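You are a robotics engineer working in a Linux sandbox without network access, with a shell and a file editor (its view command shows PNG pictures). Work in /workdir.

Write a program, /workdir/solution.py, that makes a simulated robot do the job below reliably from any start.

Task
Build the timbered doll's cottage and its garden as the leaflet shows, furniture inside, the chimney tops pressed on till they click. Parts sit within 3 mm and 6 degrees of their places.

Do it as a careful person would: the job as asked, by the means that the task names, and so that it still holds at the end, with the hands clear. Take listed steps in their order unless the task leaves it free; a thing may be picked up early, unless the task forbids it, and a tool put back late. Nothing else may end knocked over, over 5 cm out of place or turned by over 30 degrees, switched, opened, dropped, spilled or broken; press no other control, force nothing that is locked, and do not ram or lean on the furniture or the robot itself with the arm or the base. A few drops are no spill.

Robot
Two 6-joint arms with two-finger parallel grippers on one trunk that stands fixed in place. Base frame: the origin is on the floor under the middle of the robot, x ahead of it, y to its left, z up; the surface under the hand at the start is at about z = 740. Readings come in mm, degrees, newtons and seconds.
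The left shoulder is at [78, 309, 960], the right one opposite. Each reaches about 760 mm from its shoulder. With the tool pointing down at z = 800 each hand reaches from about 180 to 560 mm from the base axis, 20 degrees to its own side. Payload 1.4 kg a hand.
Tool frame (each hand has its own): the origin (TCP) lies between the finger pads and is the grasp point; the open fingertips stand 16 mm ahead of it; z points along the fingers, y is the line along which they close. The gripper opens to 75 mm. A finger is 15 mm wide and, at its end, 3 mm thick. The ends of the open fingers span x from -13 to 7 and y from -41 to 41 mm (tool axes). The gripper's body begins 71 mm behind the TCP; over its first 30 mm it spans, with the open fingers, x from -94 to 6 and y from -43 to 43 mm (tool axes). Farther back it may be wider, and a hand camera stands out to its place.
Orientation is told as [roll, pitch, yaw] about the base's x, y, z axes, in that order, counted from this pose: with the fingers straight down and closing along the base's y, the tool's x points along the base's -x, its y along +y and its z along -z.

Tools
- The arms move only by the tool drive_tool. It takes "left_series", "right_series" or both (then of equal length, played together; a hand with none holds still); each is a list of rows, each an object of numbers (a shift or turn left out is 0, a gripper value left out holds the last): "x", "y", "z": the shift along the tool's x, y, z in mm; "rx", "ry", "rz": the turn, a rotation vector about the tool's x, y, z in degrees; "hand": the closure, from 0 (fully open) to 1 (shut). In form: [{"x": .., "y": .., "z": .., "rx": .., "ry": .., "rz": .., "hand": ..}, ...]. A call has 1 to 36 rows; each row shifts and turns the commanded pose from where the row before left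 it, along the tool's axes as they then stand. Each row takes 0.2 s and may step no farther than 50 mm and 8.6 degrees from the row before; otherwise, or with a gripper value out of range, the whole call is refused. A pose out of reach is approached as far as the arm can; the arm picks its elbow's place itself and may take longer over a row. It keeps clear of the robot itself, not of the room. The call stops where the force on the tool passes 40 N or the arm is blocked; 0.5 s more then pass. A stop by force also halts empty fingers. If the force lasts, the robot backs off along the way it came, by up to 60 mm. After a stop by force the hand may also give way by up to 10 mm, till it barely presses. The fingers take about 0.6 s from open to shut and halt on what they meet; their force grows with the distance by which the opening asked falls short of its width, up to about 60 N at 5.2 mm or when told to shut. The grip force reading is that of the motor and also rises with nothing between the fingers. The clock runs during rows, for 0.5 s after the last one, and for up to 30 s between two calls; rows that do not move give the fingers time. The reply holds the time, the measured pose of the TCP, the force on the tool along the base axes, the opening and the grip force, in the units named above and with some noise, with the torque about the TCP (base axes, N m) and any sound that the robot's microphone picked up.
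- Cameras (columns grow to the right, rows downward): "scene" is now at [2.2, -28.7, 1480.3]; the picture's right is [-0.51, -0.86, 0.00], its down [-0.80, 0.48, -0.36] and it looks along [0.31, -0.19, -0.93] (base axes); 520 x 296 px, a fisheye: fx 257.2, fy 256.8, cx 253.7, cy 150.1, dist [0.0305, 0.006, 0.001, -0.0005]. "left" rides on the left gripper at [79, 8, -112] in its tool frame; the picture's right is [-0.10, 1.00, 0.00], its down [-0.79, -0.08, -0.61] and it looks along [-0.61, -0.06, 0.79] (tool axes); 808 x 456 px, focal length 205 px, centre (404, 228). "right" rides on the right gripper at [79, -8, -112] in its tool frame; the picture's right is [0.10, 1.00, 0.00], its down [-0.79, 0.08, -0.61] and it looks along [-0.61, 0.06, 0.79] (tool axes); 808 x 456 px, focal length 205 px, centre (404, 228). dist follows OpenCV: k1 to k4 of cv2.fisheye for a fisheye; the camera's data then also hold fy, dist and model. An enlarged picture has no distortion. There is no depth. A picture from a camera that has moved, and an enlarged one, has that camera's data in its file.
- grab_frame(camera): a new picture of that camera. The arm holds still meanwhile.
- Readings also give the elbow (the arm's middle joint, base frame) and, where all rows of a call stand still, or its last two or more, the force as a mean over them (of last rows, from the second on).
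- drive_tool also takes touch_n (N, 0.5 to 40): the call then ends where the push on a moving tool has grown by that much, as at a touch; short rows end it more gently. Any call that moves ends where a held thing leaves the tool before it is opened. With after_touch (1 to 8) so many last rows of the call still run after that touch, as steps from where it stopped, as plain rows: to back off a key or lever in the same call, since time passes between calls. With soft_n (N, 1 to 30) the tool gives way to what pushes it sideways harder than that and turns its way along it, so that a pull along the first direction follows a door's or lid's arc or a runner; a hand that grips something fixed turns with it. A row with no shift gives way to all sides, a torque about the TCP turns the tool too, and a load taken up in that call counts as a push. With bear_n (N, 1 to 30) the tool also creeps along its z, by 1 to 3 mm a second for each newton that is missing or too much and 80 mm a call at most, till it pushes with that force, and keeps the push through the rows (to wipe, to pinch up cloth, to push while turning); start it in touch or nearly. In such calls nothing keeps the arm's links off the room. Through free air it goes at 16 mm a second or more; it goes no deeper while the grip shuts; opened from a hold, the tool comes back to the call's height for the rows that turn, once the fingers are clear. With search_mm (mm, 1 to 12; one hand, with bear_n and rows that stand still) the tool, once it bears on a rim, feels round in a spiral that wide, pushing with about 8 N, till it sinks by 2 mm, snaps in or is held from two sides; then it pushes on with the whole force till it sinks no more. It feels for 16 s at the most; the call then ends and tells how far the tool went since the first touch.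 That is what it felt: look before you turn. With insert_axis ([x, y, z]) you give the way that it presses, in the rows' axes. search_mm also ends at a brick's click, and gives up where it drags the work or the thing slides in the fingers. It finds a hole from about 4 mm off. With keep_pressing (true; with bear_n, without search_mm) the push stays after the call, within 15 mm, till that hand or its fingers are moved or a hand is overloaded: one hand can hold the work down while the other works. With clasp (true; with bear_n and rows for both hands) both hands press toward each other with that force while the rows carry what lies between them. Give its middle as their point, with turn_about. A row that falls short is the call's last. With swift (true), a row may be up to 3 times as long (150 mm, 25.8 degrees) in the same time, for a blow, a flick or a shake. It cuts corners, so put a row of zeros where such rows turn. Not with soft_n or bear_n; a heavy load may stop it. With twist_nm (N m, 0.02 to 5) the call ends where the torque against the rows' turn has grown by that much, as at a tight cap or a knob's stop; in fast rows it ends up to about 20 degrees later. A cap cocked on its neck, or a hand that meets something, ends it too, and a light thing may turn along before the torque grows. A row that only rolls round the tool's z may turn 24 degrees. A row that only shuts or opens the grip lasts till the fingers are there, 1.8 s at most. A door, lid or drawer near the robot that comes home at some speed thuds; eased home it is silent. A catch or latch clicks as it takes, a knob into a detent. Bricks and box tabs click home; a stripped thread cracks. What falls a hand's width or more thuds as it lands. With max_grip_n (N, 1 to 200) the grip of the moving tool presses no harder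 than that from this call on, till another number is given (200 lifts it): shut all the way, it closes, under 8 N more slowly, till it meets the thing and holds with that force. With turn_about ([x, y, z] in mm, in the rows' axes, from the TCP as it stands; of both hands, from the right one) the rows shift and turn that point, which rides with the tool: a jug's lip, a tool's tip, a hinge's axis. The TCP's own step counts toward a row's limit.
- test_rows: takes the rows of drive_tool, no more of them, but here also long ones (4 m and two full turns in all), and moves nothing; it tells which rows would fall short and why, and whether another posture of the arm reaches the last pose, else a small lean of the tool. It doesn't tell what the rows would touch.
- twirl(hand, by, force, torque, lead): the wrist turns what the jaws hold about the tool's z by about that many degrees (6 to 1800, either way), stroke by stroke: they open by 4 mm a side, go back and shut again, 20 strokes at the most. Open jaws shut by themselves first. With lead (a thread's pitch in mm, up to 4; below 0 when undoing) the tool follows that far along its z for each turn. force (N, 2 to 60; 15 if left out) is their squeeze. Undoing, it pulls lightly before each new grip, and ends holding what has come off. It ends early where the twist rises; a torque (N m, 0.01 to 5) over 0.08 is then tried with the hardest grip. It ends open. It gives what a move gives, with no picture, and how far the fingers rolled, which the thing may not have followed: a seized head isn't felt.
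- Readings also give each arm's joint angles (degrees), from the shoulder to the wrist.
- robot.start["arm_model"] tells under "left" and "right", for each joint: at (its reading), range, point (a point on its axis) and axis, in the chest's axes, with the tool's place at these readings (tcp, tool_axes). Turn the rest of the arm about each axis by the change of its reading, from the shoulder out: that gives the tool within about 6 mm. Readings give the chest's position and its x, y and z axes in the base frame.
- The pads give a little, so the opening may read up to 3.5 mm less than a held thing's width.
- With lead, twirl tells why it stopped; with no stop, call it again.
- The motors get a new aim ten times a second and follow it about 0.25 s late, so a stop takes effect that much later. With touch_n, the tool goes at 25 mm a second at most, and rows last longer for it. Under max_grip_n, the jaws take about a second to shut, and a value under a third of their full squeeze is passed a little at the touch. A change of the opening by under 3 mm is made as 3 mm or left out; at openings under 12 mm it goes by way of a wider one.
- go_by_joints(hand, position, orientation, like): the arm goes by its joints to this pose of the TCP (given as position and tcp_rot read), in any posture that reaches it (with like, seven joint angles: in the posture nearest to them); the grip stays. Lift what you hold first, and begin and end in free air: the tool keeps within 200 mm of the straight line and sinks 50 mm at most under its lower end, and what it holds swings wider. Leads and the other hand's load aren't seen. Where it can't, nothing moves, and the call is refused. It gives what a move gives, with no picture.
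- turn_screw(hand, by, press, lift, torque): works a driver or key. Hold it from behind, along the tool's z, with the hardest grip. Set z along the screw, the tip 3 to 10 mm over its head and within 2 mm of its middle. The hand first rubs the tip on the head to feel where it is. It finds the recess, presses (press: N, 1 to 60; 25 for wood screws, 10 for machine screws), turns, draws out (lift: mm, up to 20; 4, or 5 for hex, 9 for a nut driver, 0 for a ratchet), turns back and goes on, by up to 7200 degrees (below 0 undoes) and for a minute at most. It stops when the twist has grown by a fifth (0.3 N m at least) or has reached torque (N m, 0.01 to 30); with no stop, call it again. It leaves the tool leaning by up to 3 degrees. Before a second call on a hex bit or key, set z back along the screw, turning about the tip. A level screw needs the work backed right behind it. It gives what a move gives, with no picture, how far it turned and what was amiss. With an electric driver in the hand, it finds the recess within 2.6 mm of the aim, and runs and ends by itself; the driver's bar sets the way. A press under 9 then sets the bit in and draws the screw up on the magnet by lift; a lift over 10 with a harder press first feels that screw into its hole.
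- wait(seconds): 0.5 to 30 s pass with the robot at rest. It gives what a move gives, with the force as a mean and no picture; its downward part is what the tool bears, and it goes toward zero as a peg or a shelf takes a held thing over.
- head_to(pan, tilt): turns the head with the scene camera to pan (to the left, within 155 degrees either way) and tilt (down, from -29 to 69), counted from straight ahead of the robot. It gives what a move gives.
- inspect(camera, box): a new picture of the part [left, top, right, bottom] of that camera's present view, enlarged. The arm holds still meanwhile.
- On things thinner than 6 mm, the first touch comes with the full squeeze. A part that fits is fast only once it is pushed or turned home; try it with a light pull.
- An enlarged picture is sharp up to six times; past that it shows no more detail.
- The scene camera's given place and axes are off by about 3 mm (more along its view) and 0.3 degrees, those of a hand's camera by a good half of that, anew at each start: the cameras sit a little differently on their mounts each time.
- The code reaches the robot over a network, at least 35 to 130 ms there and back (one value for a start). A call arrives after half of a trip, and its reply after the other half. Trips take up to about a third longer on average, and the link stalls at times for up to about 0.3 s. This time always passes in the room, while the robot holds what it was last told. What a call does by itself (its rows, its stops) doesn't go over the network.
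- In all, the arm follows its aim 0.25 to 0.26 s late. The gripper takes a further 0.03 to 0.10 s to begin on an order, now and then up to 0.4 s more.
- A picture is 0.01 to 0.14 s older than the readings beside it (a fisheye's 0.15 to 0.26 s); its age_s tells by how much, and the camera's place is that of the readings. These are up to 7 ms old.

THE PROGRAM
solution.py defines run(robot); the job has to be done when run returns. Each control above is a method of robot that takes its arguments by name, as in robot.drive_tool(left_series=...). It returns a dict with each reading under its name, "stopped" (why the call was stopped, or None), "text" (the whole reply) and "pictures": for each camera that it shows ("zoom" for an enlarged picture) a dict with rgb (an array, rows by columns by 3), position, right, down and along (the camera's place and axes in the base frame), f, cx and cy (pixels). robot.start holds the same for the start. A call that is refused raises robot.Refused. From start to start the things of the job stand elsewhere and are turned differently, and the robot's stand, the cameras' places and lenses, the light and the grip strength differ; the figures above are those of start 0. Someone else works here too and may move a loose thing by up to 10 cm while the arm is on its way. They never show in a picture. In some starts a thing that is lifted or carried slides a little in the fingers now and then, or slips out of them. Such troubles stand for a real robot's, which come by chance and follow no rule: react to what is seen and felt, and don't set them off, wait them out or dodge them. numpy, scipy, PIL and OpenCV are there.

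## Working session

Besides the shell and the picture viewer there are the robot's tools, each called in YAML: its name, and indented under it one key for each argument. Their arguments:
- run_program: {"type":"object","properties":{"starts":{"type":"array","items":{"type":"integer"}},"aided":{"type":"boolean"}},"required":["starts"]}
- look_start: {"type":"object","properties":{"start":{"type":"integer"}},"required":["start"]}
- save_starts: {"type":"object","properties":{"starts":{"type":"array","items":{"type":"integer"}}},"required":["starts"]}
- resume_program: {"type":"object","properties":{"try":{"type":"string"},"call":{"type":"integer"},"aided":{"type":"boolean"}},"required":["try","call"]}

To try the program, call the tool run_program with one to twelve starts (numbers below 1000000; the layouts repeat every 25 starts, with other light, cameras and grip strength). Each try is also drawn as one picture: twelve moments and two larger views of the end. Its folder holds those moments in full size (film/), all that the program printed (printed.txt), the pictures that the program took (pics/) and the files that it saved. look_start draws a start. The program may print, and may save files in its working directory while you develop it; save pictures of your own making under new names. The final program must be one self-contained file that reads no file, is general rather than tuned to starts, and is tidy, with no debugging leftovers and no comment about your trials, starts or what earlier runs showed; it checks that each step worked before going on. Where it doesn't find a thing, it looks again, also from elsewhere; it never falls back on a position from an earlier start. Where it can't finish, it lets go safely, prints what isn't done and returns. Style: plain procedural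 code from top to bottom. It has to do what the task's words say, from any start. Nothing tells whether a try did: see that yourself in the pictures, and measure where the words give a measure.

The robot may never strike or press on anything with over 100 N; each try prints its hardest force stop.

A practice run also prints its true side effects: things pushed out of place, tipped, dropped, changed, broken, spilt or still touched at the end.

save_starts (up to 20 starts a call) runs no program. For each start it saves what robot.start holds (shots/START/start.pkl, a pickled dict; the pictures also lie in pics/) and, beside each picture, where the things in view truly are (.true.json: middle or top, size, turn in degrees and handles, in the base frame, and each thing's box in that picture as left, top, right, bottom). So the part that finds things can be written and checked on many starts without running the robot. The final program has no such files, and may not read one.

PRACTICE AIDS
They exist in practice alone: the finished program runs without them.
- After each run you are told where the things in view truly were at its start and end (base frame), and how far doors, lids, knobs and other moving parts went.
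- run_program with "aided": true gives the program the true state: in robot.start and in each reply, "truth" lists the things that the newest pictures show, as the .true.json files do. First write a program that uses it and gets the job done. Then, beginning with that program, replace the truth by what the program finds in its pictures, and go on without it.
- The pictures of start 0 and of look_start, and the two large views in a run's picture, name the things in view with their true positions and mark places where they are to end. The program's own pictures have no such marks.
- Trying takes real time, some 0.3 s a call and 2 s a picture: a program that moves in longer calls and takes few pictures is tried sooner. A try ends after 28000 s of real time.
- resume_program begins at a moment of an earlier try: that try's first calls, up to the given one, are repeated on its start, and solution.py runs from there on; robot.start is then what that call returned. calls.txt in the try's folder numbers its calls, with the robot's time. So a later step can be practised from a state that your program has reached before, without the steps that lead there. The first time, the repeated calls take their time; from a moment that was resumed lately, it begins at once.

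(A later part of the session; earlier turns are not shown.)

```bash
cd /workdir && cat src/i_work.py
```

```text
# ---------------------------------------------------------------------------
# Taking, passing and fitting parts
# ---------------------------------------------------------------------------

FIRM, LIGHT = 200, 8  # limits of the grip's force


def nearest_variant(kind, T, like):
    """The pose that puts a part where T does and is most like the pose like."""
    if not kind["turns"]:
        R = T[:3, :3].T @ like[:3, :3]
        return T @ flat_pose(0, 0, 0, np.degrees(np.arctan2(R[1, 0] - R[0, 1], R[0, 0] + R[1, 1])))
    return min(variants(kind, T), key=lambda variant: gap(variant, like)[1])


def foot_errors(kind, T, goal):
    """How far the corners of a part's underside are beside their places at the most, and how far above them."""
    points = kind["shape"]["points"]
    foot = box_corners(points[points[:, 2] < 3].min(0), points[points[:, 2] < 3].max(0)) * [1, 1, 0] * bool(kind["turns"])
    errors = apply(T, foot) - apply(goal, foot)
    return np.linalg.norm(errors[:, :2], axis=1).max(), errors[:, 2].max()


def opening_for(job, part, hand, tool, width):
    """How wide the fingers may be opened around a part without meeting anything, be it beneath them or beside them."""
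    around = surroundings(job, hand, [part])
    rooms = {extra: np.array([clearance(around, finger_points(shifted(tool, up * Z), width + extra), 3) for up in (0, 2.5)])
             for extra in (12, 9, 6)}
    return next(width + extra for extra, room in rooms.items() if (room > rooms[6] - 0.3).all())


def holds(job, part):
    return job["arms"][part["hand"]]["width"] > max(part["width"] - 4.5, 0.6)


def note_held(job, part, hand, leg, tool):
    """Notes that a hand has shut on a part, having aimed for the pose tool."""
    slide = twist_between(np.eye(4), inverse(tool) @ tool_of(job["arms"][hand])) * [1, 0, 1, 0, 1, 0]
    job["arms"][hand]["held"] = part
    part.update({"hand": hand, "T": None, "in hand": inverse(leg["G"] @ nudged(np.eye(4), slide)), "width": leg["width"],
                 "pad": leg["pad"], "expected": leg["expected"], "likeness": 0.7})


def note_free(job, part, T):
    part.update({"seen at": part_pose(job, part)[:3, 3], "T": T, "examined": False})
    job["arms"][part["hand"]]["held"], part["hand"] = None, None


def close_on(job, hand, tool, width, newtons=FIRM):
    """Slides the open fingers over a part to the true pose tool, and shuts them; tells whether they hold it."""
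    arm = job["arms"][hand]
    approach(job, hand, backed(tool, BACK_OFF + 6), backed(tool, 20))
    for tolerance in (1.2, 1.5, 1.8, 4):
        error = approach(job, hand, backed(tool, 16), tool)
        DEBUG("   close_on", error[:3], np.degrees(error[3:]))
        if "out of reach" in job["reply"]["text"] and np.linalg.norm(error[:3]) > 3:
            break
        if np.linalg.norm(error[:3]) < tolerance:
            set_opening(job, hand, 0, max_grip_n=newtons)
            DEBUG("   grip", arm["width"], width, job["reply"][hand + "_grasp_force"])
            return max(width - 4.5, 0.6) < arm["width"] < width + (2 if newtons == FIRM else 6)
    return False


def lift(job, hand, rise, **options):
    """Raises the tool straight up, and then further from the shoulder."""
    arm, tool = job["arms"][hand], tool_of(job["arms"][hand])
    aims = aims_through(arm, line(tool, shifted(tool, rise * Z), 7)) if rise else [arm["aim"]]
    q = solve_joints(arm, aims[-1])[0]
    drive(job, hand, aims + eased(arm, q, q - [0, 3.5, 0, 0, 0, 0], 30), still=0, **options)


def withdraw(job, hand, opening):
    """Opens the fingers and draws them back."""
    tool = tool_of(job["arms"][hand])
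    set_opening(job, hand, opening)
    glide(job, hand, line(tool, shifted(backed(tool, BACK_OFF), 3 * Z), 7))


def grasp(job, part, leg):
    """Shuts a hand on a part, unless a last look shows that it does not lie as was thought; tells whether it is held."""
    hand, kind, thought = leg["hand"], KINDS[part["kind"]], part["T"]
    opening = opening_for(job, part, hand, leg["tool"], leg["width"] + abs(leg["lean"]) / 3)
    part["tried"].append((hand, leg["tool"]))
    arrive(job, hand, backed(leg["tool"], BACK_OFF), opening)
    take_stock(job, hand, corners_of(kind, thought, 90), part)
    view, bodies = look(job, hand, corners_of(kind, thought, 8)), scenery(job, [part])
    T, _, found = fit_near(kind, [view], bodies, thought, spread((1.5, 1.5, 0.5), (1, 1, 2.5)))
    DEBUG("   last look %.2f" % found, twist_between(thought, T)[:3], np.degrees(twist_between(thought, T)[3:]))
    DEBUG_view(view, bodies, dict(part, T=T), "take")
    if not is_there(kind, T, [view], bodies, found) or gap(T, thought)[0] > 5 or gap(T, thought)[1] > 8:
        part["doubted"] = not part["doubted"]
        if part["doubted"]:
            part["examined"] = False
            return False
        # It has just been found there again, so this camera is at fault.
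        T = thought
    part.update({"T": T, "doubted": False})
    # Leaning pads would wrench a part that stands in a slot, so they hold it lightly till it is out.
    tool = T @ inverse(thought) @ leg["tool"]
    if not close_on(job, hand, tool, leg["width"], LIGHT if leg["lean"] else FIRM):
        part["examined"] = False
        withdraw(job, hand, opening)
        return False
    note_held(job, part, hand, leg, tool)
    return True


def take(job, part, leg):
    if grasp(job, part, leg):
        lift(job, leg["hand"], rise_at(part, part_pose(job, part)))
        if leg["lean"]:
            set_opening(job, leg["hand"], 0, max_grip_n=FIRM)
            DEBUG("   tightened", job["arms"][leg["hand"]]["width"], job["reply"][leg["hand"] + "_grasp_force"])


def find_in_hand(job, part, views, bodies):
    """Where a part that has slid or turned between the pads may be now."""
    kind, tool, dice = KINDS[part["kind"]], tool_of(job["arms"][part["hand"]]), job["dice"]
    views = [weigh(view, bodies, 4) for view in views]

    def vary(trials, step):
        slide = dice.normal(0, step, (len(trials), 3))
        return jostled(kind, trials, np.c_[4 * slide[:, :2] @ tool[:3, [0, 2]].T, 0.2 * slide[:, 2:] * tool[:3, 1]])

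    seeds = vary(np.tile(part_pose(job, part), (1500, 1, 1)), 2.5)
    return climb(seeds, lambda trials: support_for(kind, trials, views)[0], vary)[0][0]


def is_pinched(job, part, T):
    """Whether a part at T would have anything between the pads."""
    x, y, z = apply(inverse(tool_of(job["arms"][part["hand"]])) @ T, KINDS[part["kind"]]["skin"]).T
    between = y[(np.abs(z) < 16) & (x < FINGER_FRONT) & (x > np.interp(z, *np.array(FINGER)[::-1, :2].T))]
    return len(between) > 0 and abs(between.max() + between.min()) < 5


def measure_held(job, part, hands, points=np.zeros((0, 3))):
    """Finds how a held part sits in the hand, from views that also take in points; returns the views."""
    kind, T = KINDS[part["kind"]], part_pose(job, part)
    if not holds(job, part):
        raise Mishap(f"the {part['kind']} has slipped out")
    views, bodies = [look(job, hand, np.r_[corners_of(kind, T), points]) for hand in hands], scenery(job, [part])
    seen, cov, found = fit_near(kind, views, bodies, T, spread(2, 2))
    if found < 0.8 * part["likeness"] or not is_there(kind, seen, views, bodies, found):
        wider = [look(job, hand, np.r_[corners_of(kind, T, 25), points]) for hand in hands]
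        guess = fit_part(kind, wider, bodies, find_in_hand(job, part, wider, bodies), spread(2, 3), (14, 8, 5, 3))[0]
        again = fit_part(kind, views, bodies, guess, spread(2, 2), (8, 5, 3, 2))
        DEBUG("   searched in hand %.2f -> %.2f" % (found, again[2]), gap(seen, again[0]))
        if again[2] > max(found + 0.1, 0.45) and is_pinched(job, part, again[0]) and is_there(kind, again[0], views, bodies, again[2]):
            seen, cov, found = again
    DEBUG("   held %.2f" % found, ["%.2f" % v["found"] for v in views], twist_between(T, seen)[:3], np.degrees(twist_between(T, seen)[3:]), "sd", np.sqrt(np.diag(cov))[:3])
    DEBUG_view(views, bodies, dict(part, T=seen), "held")
    if found < 0.3:
        raise Mishap(f"the {part['kind']} cannot be made out in the hand")
    part.update({"in hand": inverse(tool_of(job["arms"][part["hand"]])) @ seen, "likeness": found})
    return views


def let_go(job, part):
    hand = part["hand"]
    relax(job, hand)
    opening = opening_for(job, part, hand, tool_of(job["arms"][hand]), part["width"])
    note_free(job, part, part_pose(job, part))
    withdraw(job, hand, opening)


def stand_up(job, part, lean, hands):
    """Loosens the grip on a panel that leans in the mouths of its grooves, and nudges it upright so that it slides down."""
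    hand, kind, T = part["hand"], KINDS[part["kind"]], part_pose(job, part)
    tool, pad, goal = tool_of(job["arms"][hand]), apply(T, part["pad"]), nearest_variant(kind, part["goal"], T)
    wrist, slack = apply(tool, WRIST), 4 + 10 * np.tan(np.radians(abs(lean) + 8))
    axis = np.cross(pad - wrist, -unit(T[:3, 2] * [1, 1, 0]))
    relax(job, hand)
    note_free(job, part, T)
    set_opening(job, hand, part["width"] + 2 * slack)
    last = tool
    for further in (-1, 2, 5, 8):
        angle = np.degrees((part["pad"][2] * np.sin(np.radians(abs(lean))) + slack + further) / np.linalg.norm(axis))
        nudge = turned(tool, turn(axis, angle), wrist)
        glide(job, hand, line(last, nudge, 1.5), still=4)
        views, last = [look(job, watcher, corners_of(kind, goal, 8)) for watcher in hands], nudge
        seen, _, found = fit_part(kind, views, scenery(job, [part]), goal, spread(1, 1), (5, 3, 2))
        DEBUG("   nudged", further, "found %.2f" % found, gap(seen, goal))
        if found > 0.55 and gap(seen, goal)[0] < 2:
            break
    withdraw(job, hand, part["width"] + 2 * slack + 3)


def set_down(job, part, leg, blindly=False):
    """Puts a held part on the mat, to be taken anew."""
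    hand = part["hand"]
    arm = job["arms"][hand]
    arrive(job, hand, shifted(leg["tool"], 18 * Z))
    if not blindly:
        measure_held(job, part, [hand])
    tool = leg["T"] @ inverse(part["in hand"])
    if gap(tool, leg["tool"])[0] > 6 or gap(tool, leg["tool"])[1] > 8:
        return
    approach(job, hand, shifted(tool, 24 * Z), shifted(tool, 6 * Z))
    drive(job, hand, [aim_for(arm, T) for T in line(shifted(tool, 6 * Z), tool, 3)] + [aim_for(arm, tool, -2 * Z)])
    let_go(job, part)
    part["T"] = leg["T"]
    lift(job, hand, 0)


def hand_over(job, part, leg):
    """Passes a held part to the other hand."""
    giver, taker = part["hand"], other_hand(part["hand"])
    thought, width = part["in hand"], part["width"]
    park(job, taker)
    travel(job, giver, joints_for(job["arms"][giver], leg["T"] @ inverse(thought)))
    grip = leg["turn"] @ leg["G"]
    travel(job, taker, joints_for(job["arms"][taker], backed(part_pose(job, part) @ grip, STAND_OFF)), leg["width"] + 12)
    approach(job, taker, backed(part_pose(job, part) @ grip, STAND_OFF - 3), backed(part_pose(job, part) @ grip, 45), 0.9)
    measure_held(job, part, [taker, giver])
    if gap(thought, part["in hand"])[0] > 4 or gap(thought, part["in hand"])[1] > 6:
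        return
    tool = part_pose(job, part) @ grip
    if not close_on(job, taker, tool, leg["width"]):
        withdraw(job, taker, leg["width"] + 12)
        return
    job["arms"][giver]["held"] = None
    note_held(job, part, taker, leg, tool)
    withdraw(job, giver, width + 12)
    glide(job, giver, line(tool_of(job["arms"][giver]), backed(tool_of(job["arms"][giver]), 30), 15), still=0)
    park(job, giver)


def call_watcher(job, hand, part, points):
    """Brings the other hand's camera to see a part, by points, from another side than a hand's own; returns the hands that see.

    A turned part shows well enough from straight across, where the fingers hide less of it.
    """
    helper, arm = other_hand(hand), job["arms"][hand]
    own = unit(((tool_of(arm) @ arm["mount"])[:3, 3] - points.mean(0)) * [1, 1, not KINDS[part["kind"]]["turns"]])
    return [hand] + [helper] * go_to_view(job, helper, points, lambda sides: 4 * (sides @ own) ** 2 + 2.5 * sides[:, 2] ** 2, subject=part)


def measure_bearer(job, part, views):
    """Measures how the part sits that is to take this one."""
    bearer = bearer_of(job, part)
    if bearer:
        T, _, found = fit_near(KINDS[bearer["kind"]], views, scenery(job, [bearer]), bearer["T"], spread(0.8, 0.5))
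        DEBUG("   bearer %.2f" % found, twist_between(bearer["goal"], T)[:3], np.degrees(twist_between(bearer["goal"], T)[3:]))
        if found < 0.2 and bearer["kind"] == "chimney":
            bearer.update({"done": False, "examined": False})
            raise Mishap(f"the {bearer['kind']} is not in its place")
        bearer["T"] = T if found > 0.4 else bearer["T"]


def fit_in(job, part, leg):
    """Lowers a held part into its place, guided by the cameras, and lets it go."""
    hand, kind, depth = part["hand"], KINDS[part["kind"]], part["depth"]
    arm, lean = job["arms"][hand], turn(np.cross(leg["tool"][:3, 1], Z), leg["lean"])

    def place(sunk):
        goal = nearest_variant(kind, goal_of(job, part), leg["T"])
        return pose(goal[:3, 3] + (depth - sunk) * Z, lean @ goal[:3, :3])

    def tool(sunk):
        return place(sunk) @ inverse(part["in hand"])

    def measure():
        measure_bearer(job, part, measure_held(job, part, hands, mouth))

    def errors(sunk):
        return foot_errors(kind, part_pose(job, part), place(sunk))

    def lower(start, end, newtons):
        aims = [aim_for(arm, T) for T in line(tool(start), tool(end), 4)]
        drive(job, hand, aims + [aim_for(arm, tool(end), -Z * newtons * share) for share in (0.5, 1)])
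        DEBUG("   lowered to", end, "errors %.2f %.2f" % errors(end), arm["force"])

    planned, mouth = tool(0), corners_of(kind, place(0), 6) * [1, 1, 0] + (place(0)[2, 3] + 2) * Z
    part["tried"].append((hand, planned))
    arrive(job, hand, tool(-12))
    hands = call_watcher(job, hand, part, np.r_[mouth, corners_of(kind, place(-4), 0) if kind["turns"] else spots_on(kind, place(-12))])
    measure()
    if gap(planned, tool(0))[0] > 6 or gap(planned, tool(0))[1] > 7:
        return
    first, loose = min(leg["sunk"], 8), leg["lean"] or part["kind"] == "pot"
    for attempt in range(12):
        for rehearsal in range(6):
            approach(job, hand, tool(-4 - RUN_UP), tool(-4))
            DEBUG("   hover %.2f %.2f" % errors(-4))
            if errors(-4)[0] < 0.5 + 0.1 * rehearsal and abs(errors(-4)[1]) < 3:
                break
        measure()
        DEBUG("   aligned %.2f %.2f" % errors(-4))
        if errors(-4)[0] < 0.9 + 0.05 * attempt:
            lower(-4, first, 1 if leg["lean"] else 3)
            if part["kind"] != "pot":
                measure()
            DEBUG("   entered %.2f %.2f" % errors(first))
            if errors(first)[1] < (first - 2.5 if loose else 1.3 + 0.25 * (first - 3)):
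                break
    else:
        lift(job, hand, 15)
        raise Mishap(f"the {part['kind']} does not go in")
    if leg["sunk"] > first:
        lower(first, leg["sunk"], 3)
    if leg["lean"]:
        stand_up(job, part, leg["lean"], hands)
    else:
        let_go(job, part)
    check_placed(job, part, hands)
    lift(job, hand, 0)


def check_placed(job, part, hands):
    """Measures how a part that was let go sits, and marks it done if that is well."""
    kind, bodies, left_at = KINDS[part["kind"]], scenery(job, [part]), part["T"]
    goal = nearest_variant(kind, goal_of(job, part), left_at)
    part.update({"T": goal, "examined": False})
    views = [look(job, hand, np.r_[corners_of(kind, goal, 8), corners_of(kind, left_at, 8)]) for hand in hands]
    T, _, found = fit_near(kind, views, bodies, goal, spread(2, 2))
    if found < 0.6:
        fits = [fit_part(kind, views, bodies, guess, spread(2, 2), (14, 8, 5, 3, 2)) for guess in line(goal, left_at, 6)]
        T, _, found = max(fits + [(T, None, found + 0.05)], key=lambda result: result[2])
    DEBUG("   placed %.2f off %.2f angle %.2f" % (found, *gap(T, nearest_variant(kind, goal, T))), T[:3, 3] - part["goal"][:3, 3])
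    DEBUG_view(views, bodies, dict(part, T=T), "placed")
    if is_there(kind, T, views, bodies, found):
        part.update({"T": T, "examined": True})
        part["done"] = is_home(job, part)


def is_home(job, part):
    """Whether a part sits well in its place. A pot has to click first."""
    if part["T"] is None or part["kind"] == "pot" or not part["tried"]:
        return False
    off, angle = gap(part["T"], nearest_variant(KINDS[part["kind"]], goal_of(job, part), part["T"]))
    # The chimney and its pots will share the roof's error.
    return angle < 3.5 and off < (min(1.3 + 0.15 * len(part["tried"]), 2.2) if part["kind"] == "roof" else 2)


def needs_pressing(job, part):
    """Whether a part is a pot that stands on its peg."""
    if part["kind"] != "pot" or part["hand"] or part["T"] is None:
        return False
    beside, above = foot_errors(KINDS["pot"], part["T"], goal_of(job, part))
    return beside < 2.5 and above < 5 and part["T"][2, 2] > 0.97


def pressing_grip(job, part):
    """The way to take a standing pot in which the arm is stiffest against a push down, or None."""
    kind, grounds, options = KINDS[part["kind"]], widened(ground_of(job, [part])), []
    grips = grips_of(kind)
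    for hand, arm in job["arms"].items():
        for angle in range(0, 360, 15):
            # The fingers have to stay clear of the chimney's cap as the pot sinks.
            stance = stances(arm, grips, shifted(part["T"] @ flat_pose(0, 0, 0, angle), -4.5 * Z)[None], 25, grounds)
            stance["tool"] = pose(4.5 * Z) @ stance["tool"]
            cost = stance["cost"] + grips["cost"] + 2 * bad_luck(part, hand, stance["tool"])
            for k in np.argsort(cost)[:min(4, np.isfinite(cost).sum())]:
                give = gap(aim_for(arm, stance["tool"][k]), aim_for(arm, stance["tool"][k], -10 * Z))[0] / 10
                options.append((cost[k] + 2 * give, {**some_of(stance, k), **some_of(grips, k), "hand": hand, "expected": -np.inf}))
    options.sort(key=lambda option: option[0])
    DEBUG("pot press", [(round(c, 1), leg["hand"], round(angle_between(leg["tool"][:3, 2], -Z))) for c, leg in options[:4]])
    return next((leg for _, leg in options if arm_fits(job, part, leg["hand"], leg["tool"])), None)


def bear_down(job, hand, tool, newtons):
    """Pushes straight down at a true pose and steers against drift; returns the tool's error.

    What the joints give behind their motors shows as a sinking that the tool does not share.
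    Across the ridge, a chimney under load holds the tool in place by itself.
    """
    arm = job["arms"][hand]
    drive(job, hand, [aim_for(arm, tool, -Z * newtons)], still=0)
    give = twist_between(tool_of(arm), tool_of(arm, -Z * newtons))[:3]
    error = twist_between(tool_of(arm), tool)[:3]
    error -= np.clip(error[2] / give[2], 0, 1.3) * give
    arm["bias"][:2] += 0.7 * error[:2] * [newtons < 7, 1]
    DEBUG("   pressed", newtons, -error, "give", give, "bias", arm["bias"][:2], "F", arm["force"], job["clicks"])
    return error


def measure_stack(job, hands):
    """Measures the roof and the chimney; returns how far the chimney leans across the ridge, and both have slid along it."""
    roof, chimney = stack = [part for part in job["parts"] if part["kind"] in ("roof", "chimney")]
    views = [look(job, hand, np.r_[corners_of(KINDS["roof"], roof["T"], 20), np.zeros((1, 3))]) for hand in hands]
    for part in stack:
        T, _, found = fit_near(KINDS[part["kind"]], views, scenery(job, [part]), part["T"], spread((1, 2, 0.4), 0.5))
        DEBUG("   stack", part["kind"], "%.2f" % found, ["%.2f" % v["found"] for v in views], twist_between(part["goal"], T)[:3], np.degrees(twist_between(part["goal"], T)[3:]))
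        DEBUG_view(views, scenery(job, [part]), dict(part, T=T), "stack")
        part["T"] = T if found > 0.4 else part["T"]
    for pot in job["parts"]:
        if pot["clicked"] and not pot["hand"]:
            pot["T"] = goal_of(job, pot)
    return np.array([chimney["T"][0, 3] - roof["T"][0, 3], np.mean([part["T"][1, 3] - part["goal"][1, 3] for part in stack]), 0])


def press_on(job, part):
    """Presses a held pot down harder and harder till it clicks, and eases off again."""
    hand, clicks = part["hand"], job["clicks"]
    tool = tool_of(job["arms"][hand])
    try:
        for newtons in range(2, 30, 2):
            error = bear_down(job, hand, tool, newtons)
            if job["clicks"] > clicks or np.linalg.norm(error[:2]) > 6 or error[2] > 8:
                break
        for newtons in [*range(newtons - 3, 3, -3), 3, 2, 1]:
            bear_down(job, hand, tool, newtons)
    finally:
        part["clicked"] = job["clicks"] > clicks


def centre_stack(job, hand, hands):
    """With a pot in a hand's fingers, eases the chimney upright and the roof along its ridge into its place."""
    for _ in range(4):
        beside = measure_stack(job, hands)
        if np.abs(beside).max() < 1.1:
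            break
        tool = shifted(tool_of(job["arms"][hand]), -np.clip(beside, -4, 4))
        any(np.abs(bear_down(job, hand, tool, 2)[:2]).max() < 0.45 for _ in range(6))


def press_home(job, part):
    """Takes hold of a pot on its peg, makes it click, and sets right what that has shifted."""
    leg = pressing_grip(job, part)
    if leg is None:
        raise Mishap("no way to press on the pot")
    if not grasp(job, part, leg):
        return
    hand, helper = leg["hand"], other_hand(leg["hand"])
    arm, hands = job["arms"][hand], [hand]
    bias = arm["bias"].copy()
    DEBUG_save(job, "held")
    try:
        if not part["clicked"]:
            press_on(job, part)
        top = box_corners((-45, -85, ROOF_Z), (45, 85, CAP_Z))
        hands += [helper] * go_to_view(job, helper, top, lambda sides: 4 * sides[:, 1] ** 2 + 2 * sides[:, 2] ** 2)
        centre_stack(job, hand, hands)
    except Mishap as mishap:
        print(f"pressing the pot: {mishap}")
    arm["bias"] = bias
    let_go(job, part)
    beside = measure_stack(job, hands)
    if part["clicked"]:
        part.update({"examined": True, "done": np.abs(beside).max() < min(1.3 + 0.12 * len(part["tried"]), 2.5)})
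    else:
        check_placed(job, part, hands)
    lift(job, hand, 0)
```

```bash
cd /workdir && cat src/y_run.py; cat dev/f8.py; cat dev/go.sh
```

```text
# ---------------------------------------------------------------------------
# The job
# ---------------------------------------------------------------------------

def new_job(robot):
    job = {"robot": robot, "arms": {hand: make_arm(robot.start, hand) for hand in HANDS}, "parts": [], "clicks": 0,
           "dice": np.random.default_rng(0), "eye": np.eye(4), "kit": pose((520, 0, 749))}
    holders = list(HOLDERS)
    for name, goal, depth in STEPS:
        holder = next((holder for holder in holders if holder[0] == name), None)
        job["parts"].append({"kind": name, "goal": goal, "depth": depth, "hand": None, "done": False,
                             "seen at": np.zeros(3), "examined": True, "doubted": False, "clicked": False, "tried": [], "rounds": 0,
                             "T": flat_pose(*holders.pop(holders.index(holder))[1:3]) if holder else None})
    for arm, side in zip(job["arms"].values(), (1, -1)):
        arm["kit"] = inverse(job["kit"])
        arm["park"] = solve_joints(arm, pose((200, 420 * side, 980), turn(Z, 30 * side) @ DOWN))[0]
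    return job


def get_bearings(job):
    """Finds the kit and learns the arms' errors; tells whether the kit was found."""
    for hand, arm in job["arms"].items():
        drive(job, hand, eased(arm, arm["q"], arm["park"], 70))
    if not any(find_kit(job, pan) for pan in (0, -15, 15)):
        return False
    for hand in HANDS:
        calibrate_mount(job, hand)
        attempt(job, calibrate_arm, hand)
        attempt(job, park, hand)
    DEBUG_save(job, "calibrated")
    return True


def recover(job):
    """After a mishap: notes what has slipped from the fingers and frees the hands."""
    for hand, arm in job["arms"].items():
        if arm["held"] and not holds(job, arm["held"]):
            note_free(job, arm["held"], None)
        if room_around(job, hand) < 8:
            get_clear(job, hand)


def attempt(job, step, *arguments):
    """Does a step and returns its result; after a mishap it frees the hands and returns None."""
    try:
        return step(job, *arguments)
    except (Mishap, job["robot"].Refused, ValueError) as mishap:
        DEBUG_trace(mishap)
        print(f"{step.__name__}: {mishap}")
    if step is not recover:
        attempt(job, recover)
    return None


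def advance(job, part):
    """Does the next thing for a part; returns False if there is nothing that can be done."""
    if not part["hand"] and part["T"] is None:
        return survey(job, [part], part["seen at"])
    if not part["hand"] and not part["examined"]:
        examine(job, part)
        part["done"] = is_home(job, part)
    elif needs_pressing(job, part):
        press_home(job, part)
    else:
        leg = next_leg(job, part)
        DEBUG_leg(job, part, leg)
        if leg is None:
            return False
        {"take": take, "table": set_down, "hand": hand_over, "goal": fit_in}[leg["to"]](job, part, leg)
    return True


def put_away(job, part):
    """Puts a held part down wherever there is room for it; if need be, just as it hangs from the fingers."""
    kind, arm, ground = KINDS[part["kind"]], job["arms"][part["hand"]], ground_of(job)
    grounds, hanging = widened(ground), pose(R=DOWN) @ part["in hand"]
    hanging = shifted(hanging, (3 - apply(hanging, kind["skin"])[:, 2].min(initial=-16)) * Z)
    for rests, leans in ((rests_of(kind), LEANS[:1]), (rests_of(kind), LEANS), ([hanging], LEANS[:1])):
        legs = [some_of(stances(arm, held_grip(part), variants(kind, place), 40, grounds, leans), 0)
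                for place in resting_places(job, kind, ground, rests)]
        for leg in sorted(legs, key=lambda leg: leg["cost"]):
            if np.isfinite(leg["cost"]) and arm_fits(job, part, part["hand"], leg["tool"]):
                DEBUG(part["kind"], "table (put away)")
                return set_down(job, part, leg, blindly=True)


def build_in(job, part):
    """Works at a part till it is in its place. Where it is stuck, it puts the part down and looks anew."""
    dead_ends = failures = legs = 0
    for _ in range(30):
        went_on = attempt(job, advance, part)
        dead_ends += went_on is False
        failures = 0 if went_on else failures + 1
        legs = legs + 1 if part["hand"] else 0
        if part is not next_part(job) or dead_ends > 2:
            break
        if part["hand"] and (went_on is False or failures > 1 or legs > 5):
            attempt(job, put_away, part)
        elif went_on is False:
            part["examined"] = False
    for _ in range(4):
        if part["hand"]:
            attempt(job, put_away, part)


def next_part(job):
    return next((part for part in job["parts"] if not part["done"]), None)


def build(job):
    attempt(job, survey, missing_parts(job), (0, 500))
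    DEBUG_save(job, "surveyed")
    while (part := next_part(job)) and part["rounds"] < 3:
        part["rounds"] += 1
        build_in(job, part)
        DEBUG_save(job, part["kind"])
        if part["hand"]:
            break
    for hand in HANDS * 2:
        attempt(job, park, hand)


def run(robot):
    job = new_job(robot)
    if attempt(job, get_bearings):
        build(job)
    left = [part["kind"] for part in job["parts"] if not part["done"]]
    print("Not done: " + ", ".join(left) if left else "The cottage and its garden are built.")
"""f8.py JOBFILE [kinds]: plan every remaining part of a saved job"""
from lib import *
def tilt(T): return np.degrees(np.arccos(-T[2,2]))
job=pickle.load(open(sys.argv[1],'rb'));only=sys.argv[2:]
for p in job['parts']:
    if p['done']: continue
    if p['T'] is not None and (not only or p['kind'] in only):
        t=time.time();L=next_leg(job,p);t=time.time()-t
        if L is None: print('  %-10s NONE'%p['kind'],p['T'][:3,3],'%.1fs'%t)
        else:
            n=L['then'];print('  %-10s %5s w%4.1f tilt %2.0f lean %3.0f -> %-5s'%(p['kind'],L['hand'],L['width'],tilt(L['tool']),L['lean'],n['to']),('tilt %2.0f lean %3.0f'%(tilt(n['tool']),n['lean']) if n['to']!='hand' else ' '*16),'total %.1f (%.1f %.1f) %.1fs'%(L['total'],L['cost'],L['expected'],t),p['T'][:3,3].round())
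    p['T']=p['goal']
    if p['kind']=='pot':
        t=time.time();h,T=pressing_pose(job,p,apply(p['T'],15*Z));print('     press',h,h and 'tilt %.0f give %.0f'%(tilt(T),gap(T,T)[0]+gap(aim_for(job['arms'][h],T),aim_for(job['arms'][h],T,-20*Z))[0]),'%.1fs'%(time.time()-t))
#!/bin/bash
# go.sh "python kwargs for dev_run"
cat > /workdir/solution.py <<X
import sys; sys.path.insert(0,'/workdir/dev')
from lib import *
def run(robot): dev_run(robot,$1)
X
```

```bash
cd /workdir && grep -n "HOLDERS" -A14 src/b_kit.py | head -70; grep -n "STEPS" -B1 -A14 src/b_kit.py | tail -30; cat src/e_plan.py
```

```text
192:HOLDERS = [("long wall", 33.6, 232, 134, 13), ("side wall", -70.4, 200, 74, 13), ("side wall", -18.4, 200, 74, 13),
193-           ("door", -18.4, 320, 34, 13), ("window", -70.4, 320, 44, 13), ("window", -122.4, 182, 44, 13),
194-           ("gable", -126.4, -215, 60, 7.8), ("gable", -74.4, -215, 60, 7.8),
195-           ("fence", -156.4, 55, 62, 9.8), ("fence", -156.4, -55, 62, 9.8)]
196-
197-FIXED = ([(shape(solids), np.eye(4)) for solids in
198-          [garden_solids(), post_solids(), [block(*MAT_BOX, TABLE_Z, 0, MAT)],
199-           [box(-216.5, 45, 20, 20, 0, 14, PINE), disc(-216.5, 45, 4, 14, 14.1, OAK)]]
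200:          + [holder_solids(*holder[1:]) for holder in HOLDERS]])
201-
202-
203-# ---------------------------------------------------------------------------
204-# The robot's own shape
205-# ---------------------------------------------------------------------------
206-
207-# Sections of a finger: z, its rear edge and its thickness. The front edge is straight.
208-FINGER = [(16, -5, 1.9), (8, -13, 3.2), (-4, -23.5, 5.2), (-16, -33.5, 8.5), (-30, -47.5, 14.5),
209-          (-42, -62, 19.5), (-52, -90, 23.5), (-62, -94, 23.5)]
210-FINGER_FRONT = 6.3
211-
212-
213-def finger_solids(side, colour, grow=0.0):
214-    sections = [[(x, side * y, z + grow) for x in (rear - grow, FINGER_FRONT + grow) for y in (-grow, thick + grow)]
173-# The leaflet's steps in order: the kind of part, its place, and how deep it is sunk into what takes it.
174:STEPS = [
175-    ("stair", flat_pose(15, 28, LAWN_Z), 4), ("fireplace", flat_pose(0, -41, LAWN_Z), 4),
176-    ("long wall", flat_pose(40, 0, LAWN_Z), 58),
177-    ("side wall", flat_pose(0, -70, LAWN_Z, 90), 58), ("side wall", flat_pose(0, 70, LAWN_Z, 90), 58),
178-    ("door", flat_pose(-40, 0, LAWN_Z), 58),
179-    ("window", flat_pose(-40, -45, LAWN_Z), 58), ("window", flat_pose(-40, 45, LAWN_Z), 58),
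180-    ("loft", flat_pose(0, 0, POST_Z), 4),
181-    ("cot", flat_pose(0, 33, LOFT_Z), 3),
182-    ("gable", flat_pose(0, 70, LOFT_Z, 90), 8), ("gable", flat_pose(0, -70, LOFT_Z, 90), 8),
183-    ("roof", flat_pose(0, 0, ROOF_Z), 6),
184-    ("chimney", flat_pose(0, -48, STUB_Z), 8.6),
185-    ("pot", flat_pose(0, -38, CAP_Z), 7), ("pot", flat_pose(0, -58, CAP_Z), 7),
186-    ("barrel", flat_pose(-36, -103, LAWN_Z), 4), ("tree", flat_pose(-28, 106.2, LAWN_Z), 11.6),
187-    ("fence", flat_pose(-100, 52.1, LAWN_Z), 8), ("fence", flat_pose(-100, -52.1, LAWN_Z), 8),
188-]


# ---------------------------------------------------------------------------
# Planning: clearances, paths and grips
# ---------------------------------------------------------------------------

TRAVEL_ROOM = 14.0  # what a travelling arm keeps clear, as it trails its command
LEVERS = np.radians([700, 700, 480, 300, 230, 170.0])  # millimetres per degree of each joint, at the most


def other_hand(hand):
    return HANDS[1 - HANDS.index(hand)]


def link_poses(T, points, axes):
    ends = [points[1], points[2], points[3], apply(T, WRIST)]
    along = [unit(b - a) for a, b in zip(ends, ends[1:])]
    return [pose(a, np.column_stack([np.cross(axes[2], z), axes[2], z])) for a, z in zip(ends, along)]


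def finger_poses(T, width):
    return [T @ pose((0, side * max(width, 0) / 2, 0)) for side in (-1, 1)]


def arm_bodies(arm, q=None):
    T, P, A, _ = true_chain(arm, arm["q"] if q is None else q, arm["lean"])
    return ([(PALM_MASK, T)] + list(zip(FINGER_MASKS, finger_poses(T, arm["width"])))
            + list(zip(LINK_MASKS, link_poses(T, P, A))))


def part_pose(job, part):
    return tool_of(job["arms"][part["hand"]]) @ part["in hand"] if part["hand"] else part["T"]


def goal_of(job, part):
    """Where a part belongs, given how the part that takes it has come to sit."""
    if part["kind"] not in BEARERS:
        return part["goal"]
    bearer = bearer_of(job, part)
    nominal = min(variants(KINDS[bearer["kind"]], bearer["goal"]), key=lambda T: gap(T, bearer["T"])[1])
    return bearer["T"] @ inverse(nominal) @ part["goal"]


def bearer_of(job, part):
    return next((other for other in job["parts"] if other["kind"] == BEARERS.get(part["kind"])), None)


def part_bodies(job, without=()):
    """The parts that are known to be somewhere; those that are built in come first."""
    return [(KINDS[part["kind"]]["shape"], part_pose(job, part)) for part in sorted(job["parts"], key=lambda part: not part["done"])
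            if (part["hand"] or part["T"] is not None) and not any(part is other for other in without)]


def obstacles(bodies):
    """The planes and bounding boxes of all solids of bodies, in the kit's frame."""
    planes, low, high = [], [], []
    for form, T in bodies:
        planes.append(form["planes"] @ inverse(T))
        middle, half = apply(T, (form["low"] + form["high"]) / 2), (form["high"] - form["low"]) / 2 @ np.abs(T[:3, :3].T)
        low.append(middle - half)
        high.append(middle + half)
    return np.concatenate(planes), np.concatenate(low), np.concatenate(high)


def surroundings(job, hand, without=(), other_arm=True):
    """What an arm and its load have to keep clear of."""
    arm = job["arms"][hand]
    return obstacles(FIXED + [(ROOM, np.eye(4)), (TRUNK, arm["kit"])] + part_bodies(job, [arm["held"], *without])
                     + arm_bodies(job["arms"][other_hand(hand)]) * other_arm)


def clearance(around, points, limit):
    """The least distance from points to the obstacles, up to limit; negative inside of them."""
    planes, low, high = around
    near = np.flatnonzero((low < points.max(0) + limit).all(1) & (high > points.min(0) - limit).all(1))
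    apart = 0.0
    for k in range(3):
        apart = apart + np.maximum(np.maximum(low[near, k] - points[:, k, None], points[:, k, None] - high[near, k]), 0) ** 2
    i, j = np.nonzero(apart < limit ** 2)
    if not len(i):
        return limit
    distance = (np.einsum("ijk,ik->ij", planes[near[j], :, :3], points[i]) + planes[near[j], :, 3]).max(1)
    return min(limit, np.where(apart[i, j] > 0, np.maximum(distance, np.sqrt(apart[i, j])), distance).min())


def finger_points(T, width, finger=FINGER_SKIN):
    points = finger + [0, width / 2, 0]
    return apply(T, np.r_[points, points * [1, -1, 1]])


def arm_clearance(arm, around, q, width, limit, load=None):
    """How clear the arm is at the angles q; its palm and links are given some room of their own."""
    T, P, A, _ = true_chain(arm, q, np.zeros(6))
    least = clearance(around, finger_points(T, width), limit)
    if load is not None:
        least = clearance(around, apply(T, load), max(least, 0.1)) if least > 0 else least
    for points in [apply(T, PALM_SKIN)] + [apply(L, link) for L, link in zip(link_poses(T, P, A), LINK_SKINS)]:
        if least > 0:
            least = min(least, clearance(around, points, least + 5) - 5)
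    return least


def load_of(arm):
    part = arm["held"]
    return apply(part["in hand"], KINDS[part["kind"]]["skin"]) if part else None


def way_is_clear(room_at, a, b):
    """Walks from the angles a to b in steps that the clearance found allows."""
    length, done = np.linalg.norm((b - a) * LEVERS) + 1e-6, 0.0
    while done < 1:
        room = room_at(a + (b - a) * done)
        if room < 0:
            return False
        done += (room + 7) / length
    return True


def plan_path(job, hand, goal):
    """Joint angles to pass on the way to goal, or None."""
    arm, around = job["arms"][hand], surroundings(job, hand)
    start, load = arm["q"], load_of(arm)
    ends = [min(TRAVEL_ROOM, arm_clearance(arm, around, q, arm["width"], TRAVEL_ROOM, load) - 1) for q in (start, goal)]

    def room_at(q):
        needed = min(end + 0.25 * np.linalg.norm((q - at) * LEVERS) for end, at in zip(ends, (start, goal)))
        return arm_clearance(arm, around, q, arm["width"], 36, load) - min(needed, TRAVEL_ROOM)

    if ends[1] < 0:
        return None
    if way_is_clear(room_at, start, goal):
        return [goal]
    low, high = arm["range"][:, 0] + 8, arm["range"][:, 1] - 8
    low[2], low[4], high[4] = STRAIGHT_ELBOW + 8, 20, 160
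    trees = [[(start, [])], [(goal, [])]]
    for attempt in range(400):
        mine, theirs = trees[attempt % 2], trees[1 - attempt % 2]
        q, trail = mine[job["dice"].integers(len(mine))]
        lift = np.array([0, -1.0, 0.3, 0.7, 0, 0]) * job["dice"].uniform(4, 30)
        new = np.clip(q + lift + job["dice"].normal(0, min(2 + attempt / 4, 22), 6), low, high)
        if room_at(new) < 0 or not way_is_clear(room_at, q, new):
            continue
        mine.append((new, trail + [q]))
        for there, rest in sorted(theirs, key=lambda node: np.linalg.norm((node[0] - new) * LEVERS))[:2]:
            if way_is_clear(room_at, new, there):
                path = trail + [q, new, there] + rest[::-1]
                return (path[::-1] if attempt % 2 else path)[1:]
    return None
```

```bash
cd /workdir && cat src/f_move.py; cat dev/lib.py | sed -n 1,200p
```

```text
# ---------------------------------------------------------------------------
# Moving
# ---------------------------------------------------------------------------

STIFFNESS = np.array([80, 80, 80, 20, 10, 10.0])  # of the joints, in newton metres per radian
SHOULDER_FRICTION = np.array([0, 0.7, 0, 0, 0, 0])  # degrees by which that joint trails its command
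FULL_OPENING = 75.0
RUN_UP = 18.0  # the way that the joints need to settle into a steady descent


class Mishap(Exception):
    """A step did not go as planned and has to be thought over."""


def note_reply(job, reply):
    for hand, arm in job["arms"].items():
        note_joints(arm, read_joints(arm, reply))
        arm["width"], arm["force"] = reply[hand + "_gripper_width"], np.array(reply[hand + "_force"])
    job["reply"] = reply
    job["clicks"] += any(sound in reply["text"].lower() for sound in ("click", "snap"))


def is_astray(arm, mm, degrees):
    distance, angle = gap(arm["aim"], chain(arm, arm["q"])[0])
    return distance > mm or angle > degrees


def off_trunk(aim, width):
    """An aim, moved as little as need be to where the robot will let its hand go."""
    if trunk_room(aim[None], np.array([width]))[0] >= 3:
        return aim
    moved = np.array([shifted(aim, distance * way) for distance in range(1, 26) for way in (X, Z)])
    return next(iter(moved[trunk_room(moved, np.full(len(moved), width)) >= 3]), aim)


def drive(job, hand, aims, still=1, opening=None, **options):
    """Takes the commanded pose through the aims, which are poses as the robot reckons them."""
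    arm = job["arms"][hand]
    aims = [off_trunk(aim, arm["width"]) for aim in aims]
    rows = rows_through(arm["aim"], aims) + [{"x": 0.0} for _ in range(still)]
    if opening is not None:
        rows[0]["hand"] = float(np.clip(1 - opening / FULL_OPENING, 0, 1))
    arm["aim"] = aims[-1] if aims else arm["aim"]
    for first in range(0, len(rows), 36):
        note_reply(job, job["robot"].drive_tool(**{hand + "_series": rows[first:first + 36]}, **options))
        DEBUG_call(job, hand, len(rows))
        if job["reply"]["stopped"]:
            arm["aim"], arm["bias"] = chain(arm, arm["q"])[0], np.zeros(6)
            raise Mishap(f"the {hand} arm was stopped: {job['reply']['stopped']}")
        if "out of reach" in job["reply"]["text"] and (first + 36 < len(rows) or is_astray(arm, 9, 3)):
            arm["aim"], arm["bias"] = chain(arm, arm["q"])[0], np.zeros(6)
            raise Mishap(f"the {hand} arm fell short of its aim")


def set_opening(job, hand, opening, **options):
    drive(job, hand, [], opening=opening, **options)


def eased(arm, a, b, pace):
    """Aims from the angles a to b that start and end gently, at most pace millimetres apart."""
    count = int(1.5 * max(np.linalg.norm((b - a) * LEVERS) / pace, np.abs(b - a).max() / 8)) + 1
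    return [chain(arm, a + (b - a) * (3 - 2 * s) * s * s)[0] for s in np.arange(1, count + 1) / count]


def room_around(job, hand):
    arm = job["arms"][hand]
    return arm_clearance(arm, surroundings(job, hand), arm["q"], arm["width"], TRAVEL_ROOM, load_of(arm))


def get_clear(job, hand):
    """Draws a hand that is close among things back or up, whichever way gives it the most room."""
    arm, around, tool = job["arms"][hand], surroundings(job, hand), tool_of(job["arms"][hand])
    ways = [Z, -tool[:3, 2], unit(1.01 * Z - tool[:3, 2]), *unit(job["dice"].normal(0, 1, (12, 3)) + Z - tool[:3, 2])]
    steps = [joints_for(arm, shifted(tool, 35 * way)) - joints_for(arm, tool) for way in ways]
    steps += [np.array([0, -4.0, 0, 0, 0, 0]), 45 * unit((arm["park"] - arm["q"]) * LEVERS) / LEVERS]

    def room_along(step):
        rooms = np.array([arm_clearance(arm, around, arm["q"] + share * step, arm["width"], 20, load_of(arm))
                          for share in (0.1, 0.25, 0.5, 0.75, 1)])
        beyond = np.maximum(arm["range"][:, 0] + 2 - arm["q"] - step, arm["q"] + step + 2 - arm["range"][:, 1]).max() > 0
        return rooms.sum() + 8 * np.minimum(rooms - 1, 0).sum() - 1000 * beyond

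    drive(job, hand, eased(arm, arm["q"], arm["q"] + max(steps, key=room_along) - SHOULDER_FRICTION, 14))


def travel(job, hand, goal, opening=None):
    """Takes the arm to the angles goal through free air."""
    arm = job["arms"][hand]
    if np.abs(goal - arm["q"]).max() < 2 and opening is None:
        return
    path = plan_path(job, hand, goal)
    if path is None and room_around(job, hand) < TRAVEL_ROOM:
        get_clear(job, hand)
        path = plan_path(job, hand, goal)
    if path is None:
        raise Mishap(f"no clear way for the {hand} arm")
    path = [solve_joints(arm, arm["aim"])[0]] + path
    drive(job, hand, [T for a, b in zip(path, path[1:]) for T in eased(arm, a, b, 45 if arm["held"] else 70)], opening=opening)
    # The commanded pose is never told, and drifts from what the rows add up to: the readings draw it back.
    arm["aim"] = nudged(arm["aim"], 0.25 * twist_between(arm["aim"], chain(arm, arm["q"])[0]))
    arm["bias"] = np.zeros(6)


def park(job, hand):
    travel(job, hand, job["arms"][hand]["park"])


def make_room(job, hand, tool):
    """Parks the other arm, unless it is well out of the way of a hand that goes to tool."""
    arm, around = job["arms"][hand], obstacles(arm_bodies(job["arms"][other_hand(hand)]))
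    goal = joints_for(arm, tool)
    passed = [goal - [0, 12, 0, 0, 0, 0]] + [goal + share * (arm["q"] - goal) for share in (0, 0.2, 0.4, 0.6)]
    if any(arm_clearance(arm, around, q, FULL_OPENING, 50, load_of(arm)) < 40 for q in passed):
        park(job, other_hand(hand))


def aim_for(arm, tool, force=(0, 0, 0), heading=1):
    """The aim that holds the tool at a true pose and pushes with force, given how the arm has lately trailed.

    The heading is 1 if the shoulder sinks on the way there and -1 if it rises.
    """
    aim = nudged(chain(arm, joints_for(arm, tool) + heading * SHOULDER_FRICTION)[0], arm["bias"])
    if not np.any(force):
        return aim
    q = solve_joints(arm, aim)[0]
    return chain(arm, q + torques(arm, q, force) * (np.degrees(1 / STIFFNESS) + arm["errors"][SAG]))[0]


def aims_through(arm, tools):
    shoulder = np.r_[arm["q"][1], [joints_for(arm, T)[1] for T in tools]]
    headings = np.clip(np.diff(shoulder) / 0.15, -1, 1)
    return [aim_for(arm, T, heading=heading) for T, heading in zip(tools, headings)]


def glide(job, hand, tools, **options):
    """Moves the tool through true poses."""
    drive(job, hand, aims_through(job["arms"][hand], tools), **options)


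def line(a, b, step):
    """Poses from a to b, about step millimetres apart."""
    twist = twist_between(a, b)
    count = int(np.linalg.norm(twist[:3]) / step + np.degrees(np.linalg.norm(twist[3:])) / 6) + 1
    return [nudged(a, twist * (k + 1) / count) for k in range(count)]


def approach(job, hand, start, tool, gain=0.6):
    """Goes to start and on to tool at an even pace; learns from how far it ends from there, and returns that twist."""
    arm = job["arms"][hand]
    glide(job, hand, line(tool_of(arm), start, 10) + line(start, tool, 4.6))
    error = twist_between(tool_of(arm), tool)
    arm["bias"] = np.clip(arm["bias"] + gain * np.clip(error, -6, 6), *np.outer((-1, 1), [20] * 3 + [0.1] * 3))
    return error


def arrive(job, hand, tool, opening=None):
    """Takes the hand through free air to a true pose, coming down on it from above."""
    make_room(job, hand, tool)
    travel(job, hand, joints_for(job["arms"][hand], tool) - [0, 3, 0, 0, 0, 0], opening)
    approach(job, hand, shifted(tool, RUN_UP * Z), tool, 0.9)


def relax(job, hand):
    """Takes the strain off an arm by commanding the pose that it is in."""
    arm = job["arms"][hand]
    drive(job, hand, [chain(arm, arm["q"])[0]], still=0)


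import glob,pickle,sys,time,os
for _k in('OMP','OPENBLAS','MKL'): os.environ[_k+'_NUM_THREADS']='1'
for _f in sorted(glob.glob('/workdir/src/[a-y]_*.py')): exec(compile(open(_f).read(),_f,'exec'))
cv2.setNumThreads(1);np.set_printoptions(precision=2,suppress=True,linewidth=160)
def render(view,bodies,step=1):
    w,h=view['size'];g=np.mgrid[0:h:step,0:w:step];px=np.c_[g[1].ravel(),g[0].ravel()].astype(float)
    out=np.concatenate([(lambda r:lit(r[1],r[2][:,2:]))(cast(bodies,view['T'][:3,3],rays(view,px[i:i+20000]))) for i in range(0,len(px),20000)])
    return out.reshape(g.shape[1:]+(3,))
def bgr(im,gamma=1): return np.ascontiguousarray((255*(np.clip(im,0,255)/255.)**gamma).astype(np.uint8)[...,::-1])
def overlay(view,bodies,wanted=None,scale=2,gamma=.75,crop=None):
    im=cv2.resize(bgr(view['image'],gamma),None,fx=scale,fy=scale,interpolation=cv2.INTER_CUBIC)
    e=visible_edges(view,bodies,range(len(bodies)) if wanted is None else wanted,pitch=2,most=4000)
    if len(e['at']):
        px=project(view,edge_points(e,bodies))[0]
        off,q=edge_matches(view,e,px,3);r,w=pick_matches(off,q,np.zeros(len(px)),1.)
        for p,ww in zip(px,w):
            cv2.circle(im,tuple(int(v) for v in ((p+.5)*scale-.5)*16),12,(255,255,0) if ww>.1 else (255,0,255),-1,cv2.LINE_AA,4)
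    if crop is not None:
        c=(project(view,np.array(crop[0],float))[0]*scale).astype(int);r=crop[1]
        im=cv2.getRectSubPix(im,(2*r,2*r),(float(c[0]),float(c[1])))
    return im
from mont import mont
def ortho(views,z,x0,x1,y0,y1,s=2.,grid=50):
    xs=np.arange(x1,x0,-1/s);ys=np.arange(y1,y0,-1/s)
    G=np.stack(np.broadcast_arrays(xs[:,None],ys[None,:],z),-1);out=np.zeros(G.shape,np.float32);best=np.zeros(G.shape[:2])
    for v in views:
        px,d=project(v,G);m=np.minimum(px,v['size']-1-px).min(-1);im=cv2.remap(v['image'],px.astype(np.float32),None,cv2.INTER_LINEAR)
        k=(m>best)&(d>0);out[k]=im[k];best[k]=m[k]
    im=bgr(out,.8)
    if grid:
        for x in range(int(x0//grid+1)*grid,int(x1),grid): cv2.putText(im,str(x),(0,int((x1-x)*s)+4),0,.4,(255,0,0));cv2.line(im,(35,int((x1-x)*s)),(45,int((x1-x)*s)),(255,0,0))
        for y in range(int(y0//grid+1)*grid,int(y1),grid): cv2.putText(im,str(y),(int((y1-y)*s)-10,10),0,.4,(255,0,0));cv2.line(im,(int((y1-y)*s),14),(int((y1-y)*s),24),(255,0,0))
        for x in range(int(x0//grid+1)*grid,int(x1),grid):
            for y in range(int(y0//grid+1)*grid,int(y1),grid): cv2.drawMarker(im,(int((y1-y)*s),int((x1-x)*s)),(255,0,0),0,5)
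    return im
def planeview(view,T,a,b,c,val,ra,rb,s=6.,grid=10,gamma=.6):
    """rectify on plane coord c=val of frame T; image right = axis a, image up = axis b"""
    u=np.arange(ra[0],ra[1],1/s);w=np.arange(rb[1],rb[0],-1/s);G=np.zeros((len(w),len(u),3));G[...,a]=u[None];G[...,b]=w[:,None];G[...,c]=val
    px=project(view,apply(T,G))[0];im=bgr(cv2.remap(view['image'],px.astype(np.float32),None,cv2.INTER_CUBIC),gamma)
    for x in range(int(ra[0]//grid+1)*grid,int(ra[1]),grid):
        cv2.putText(im,str(x),(int((x-ra[0])*s)-8,10),0,.35,(255,0,0))
        for y in range(int(rb[0]//grid+1)*grid,int(rb[1]),grid):
            cv2.drawMarker(im,(int((x-ra[0])*s),int((rb[1]-y)*s)),(0,0,255),0,4);cv2.putText(im,str(y),(0,int((rb[1]-y)*s)+4),0,.35,(255,0,0))
    return im
exec(compile(open('/workdir/dev/debug.py').read(),'/workdir/dev/debug.py','exec'))
```

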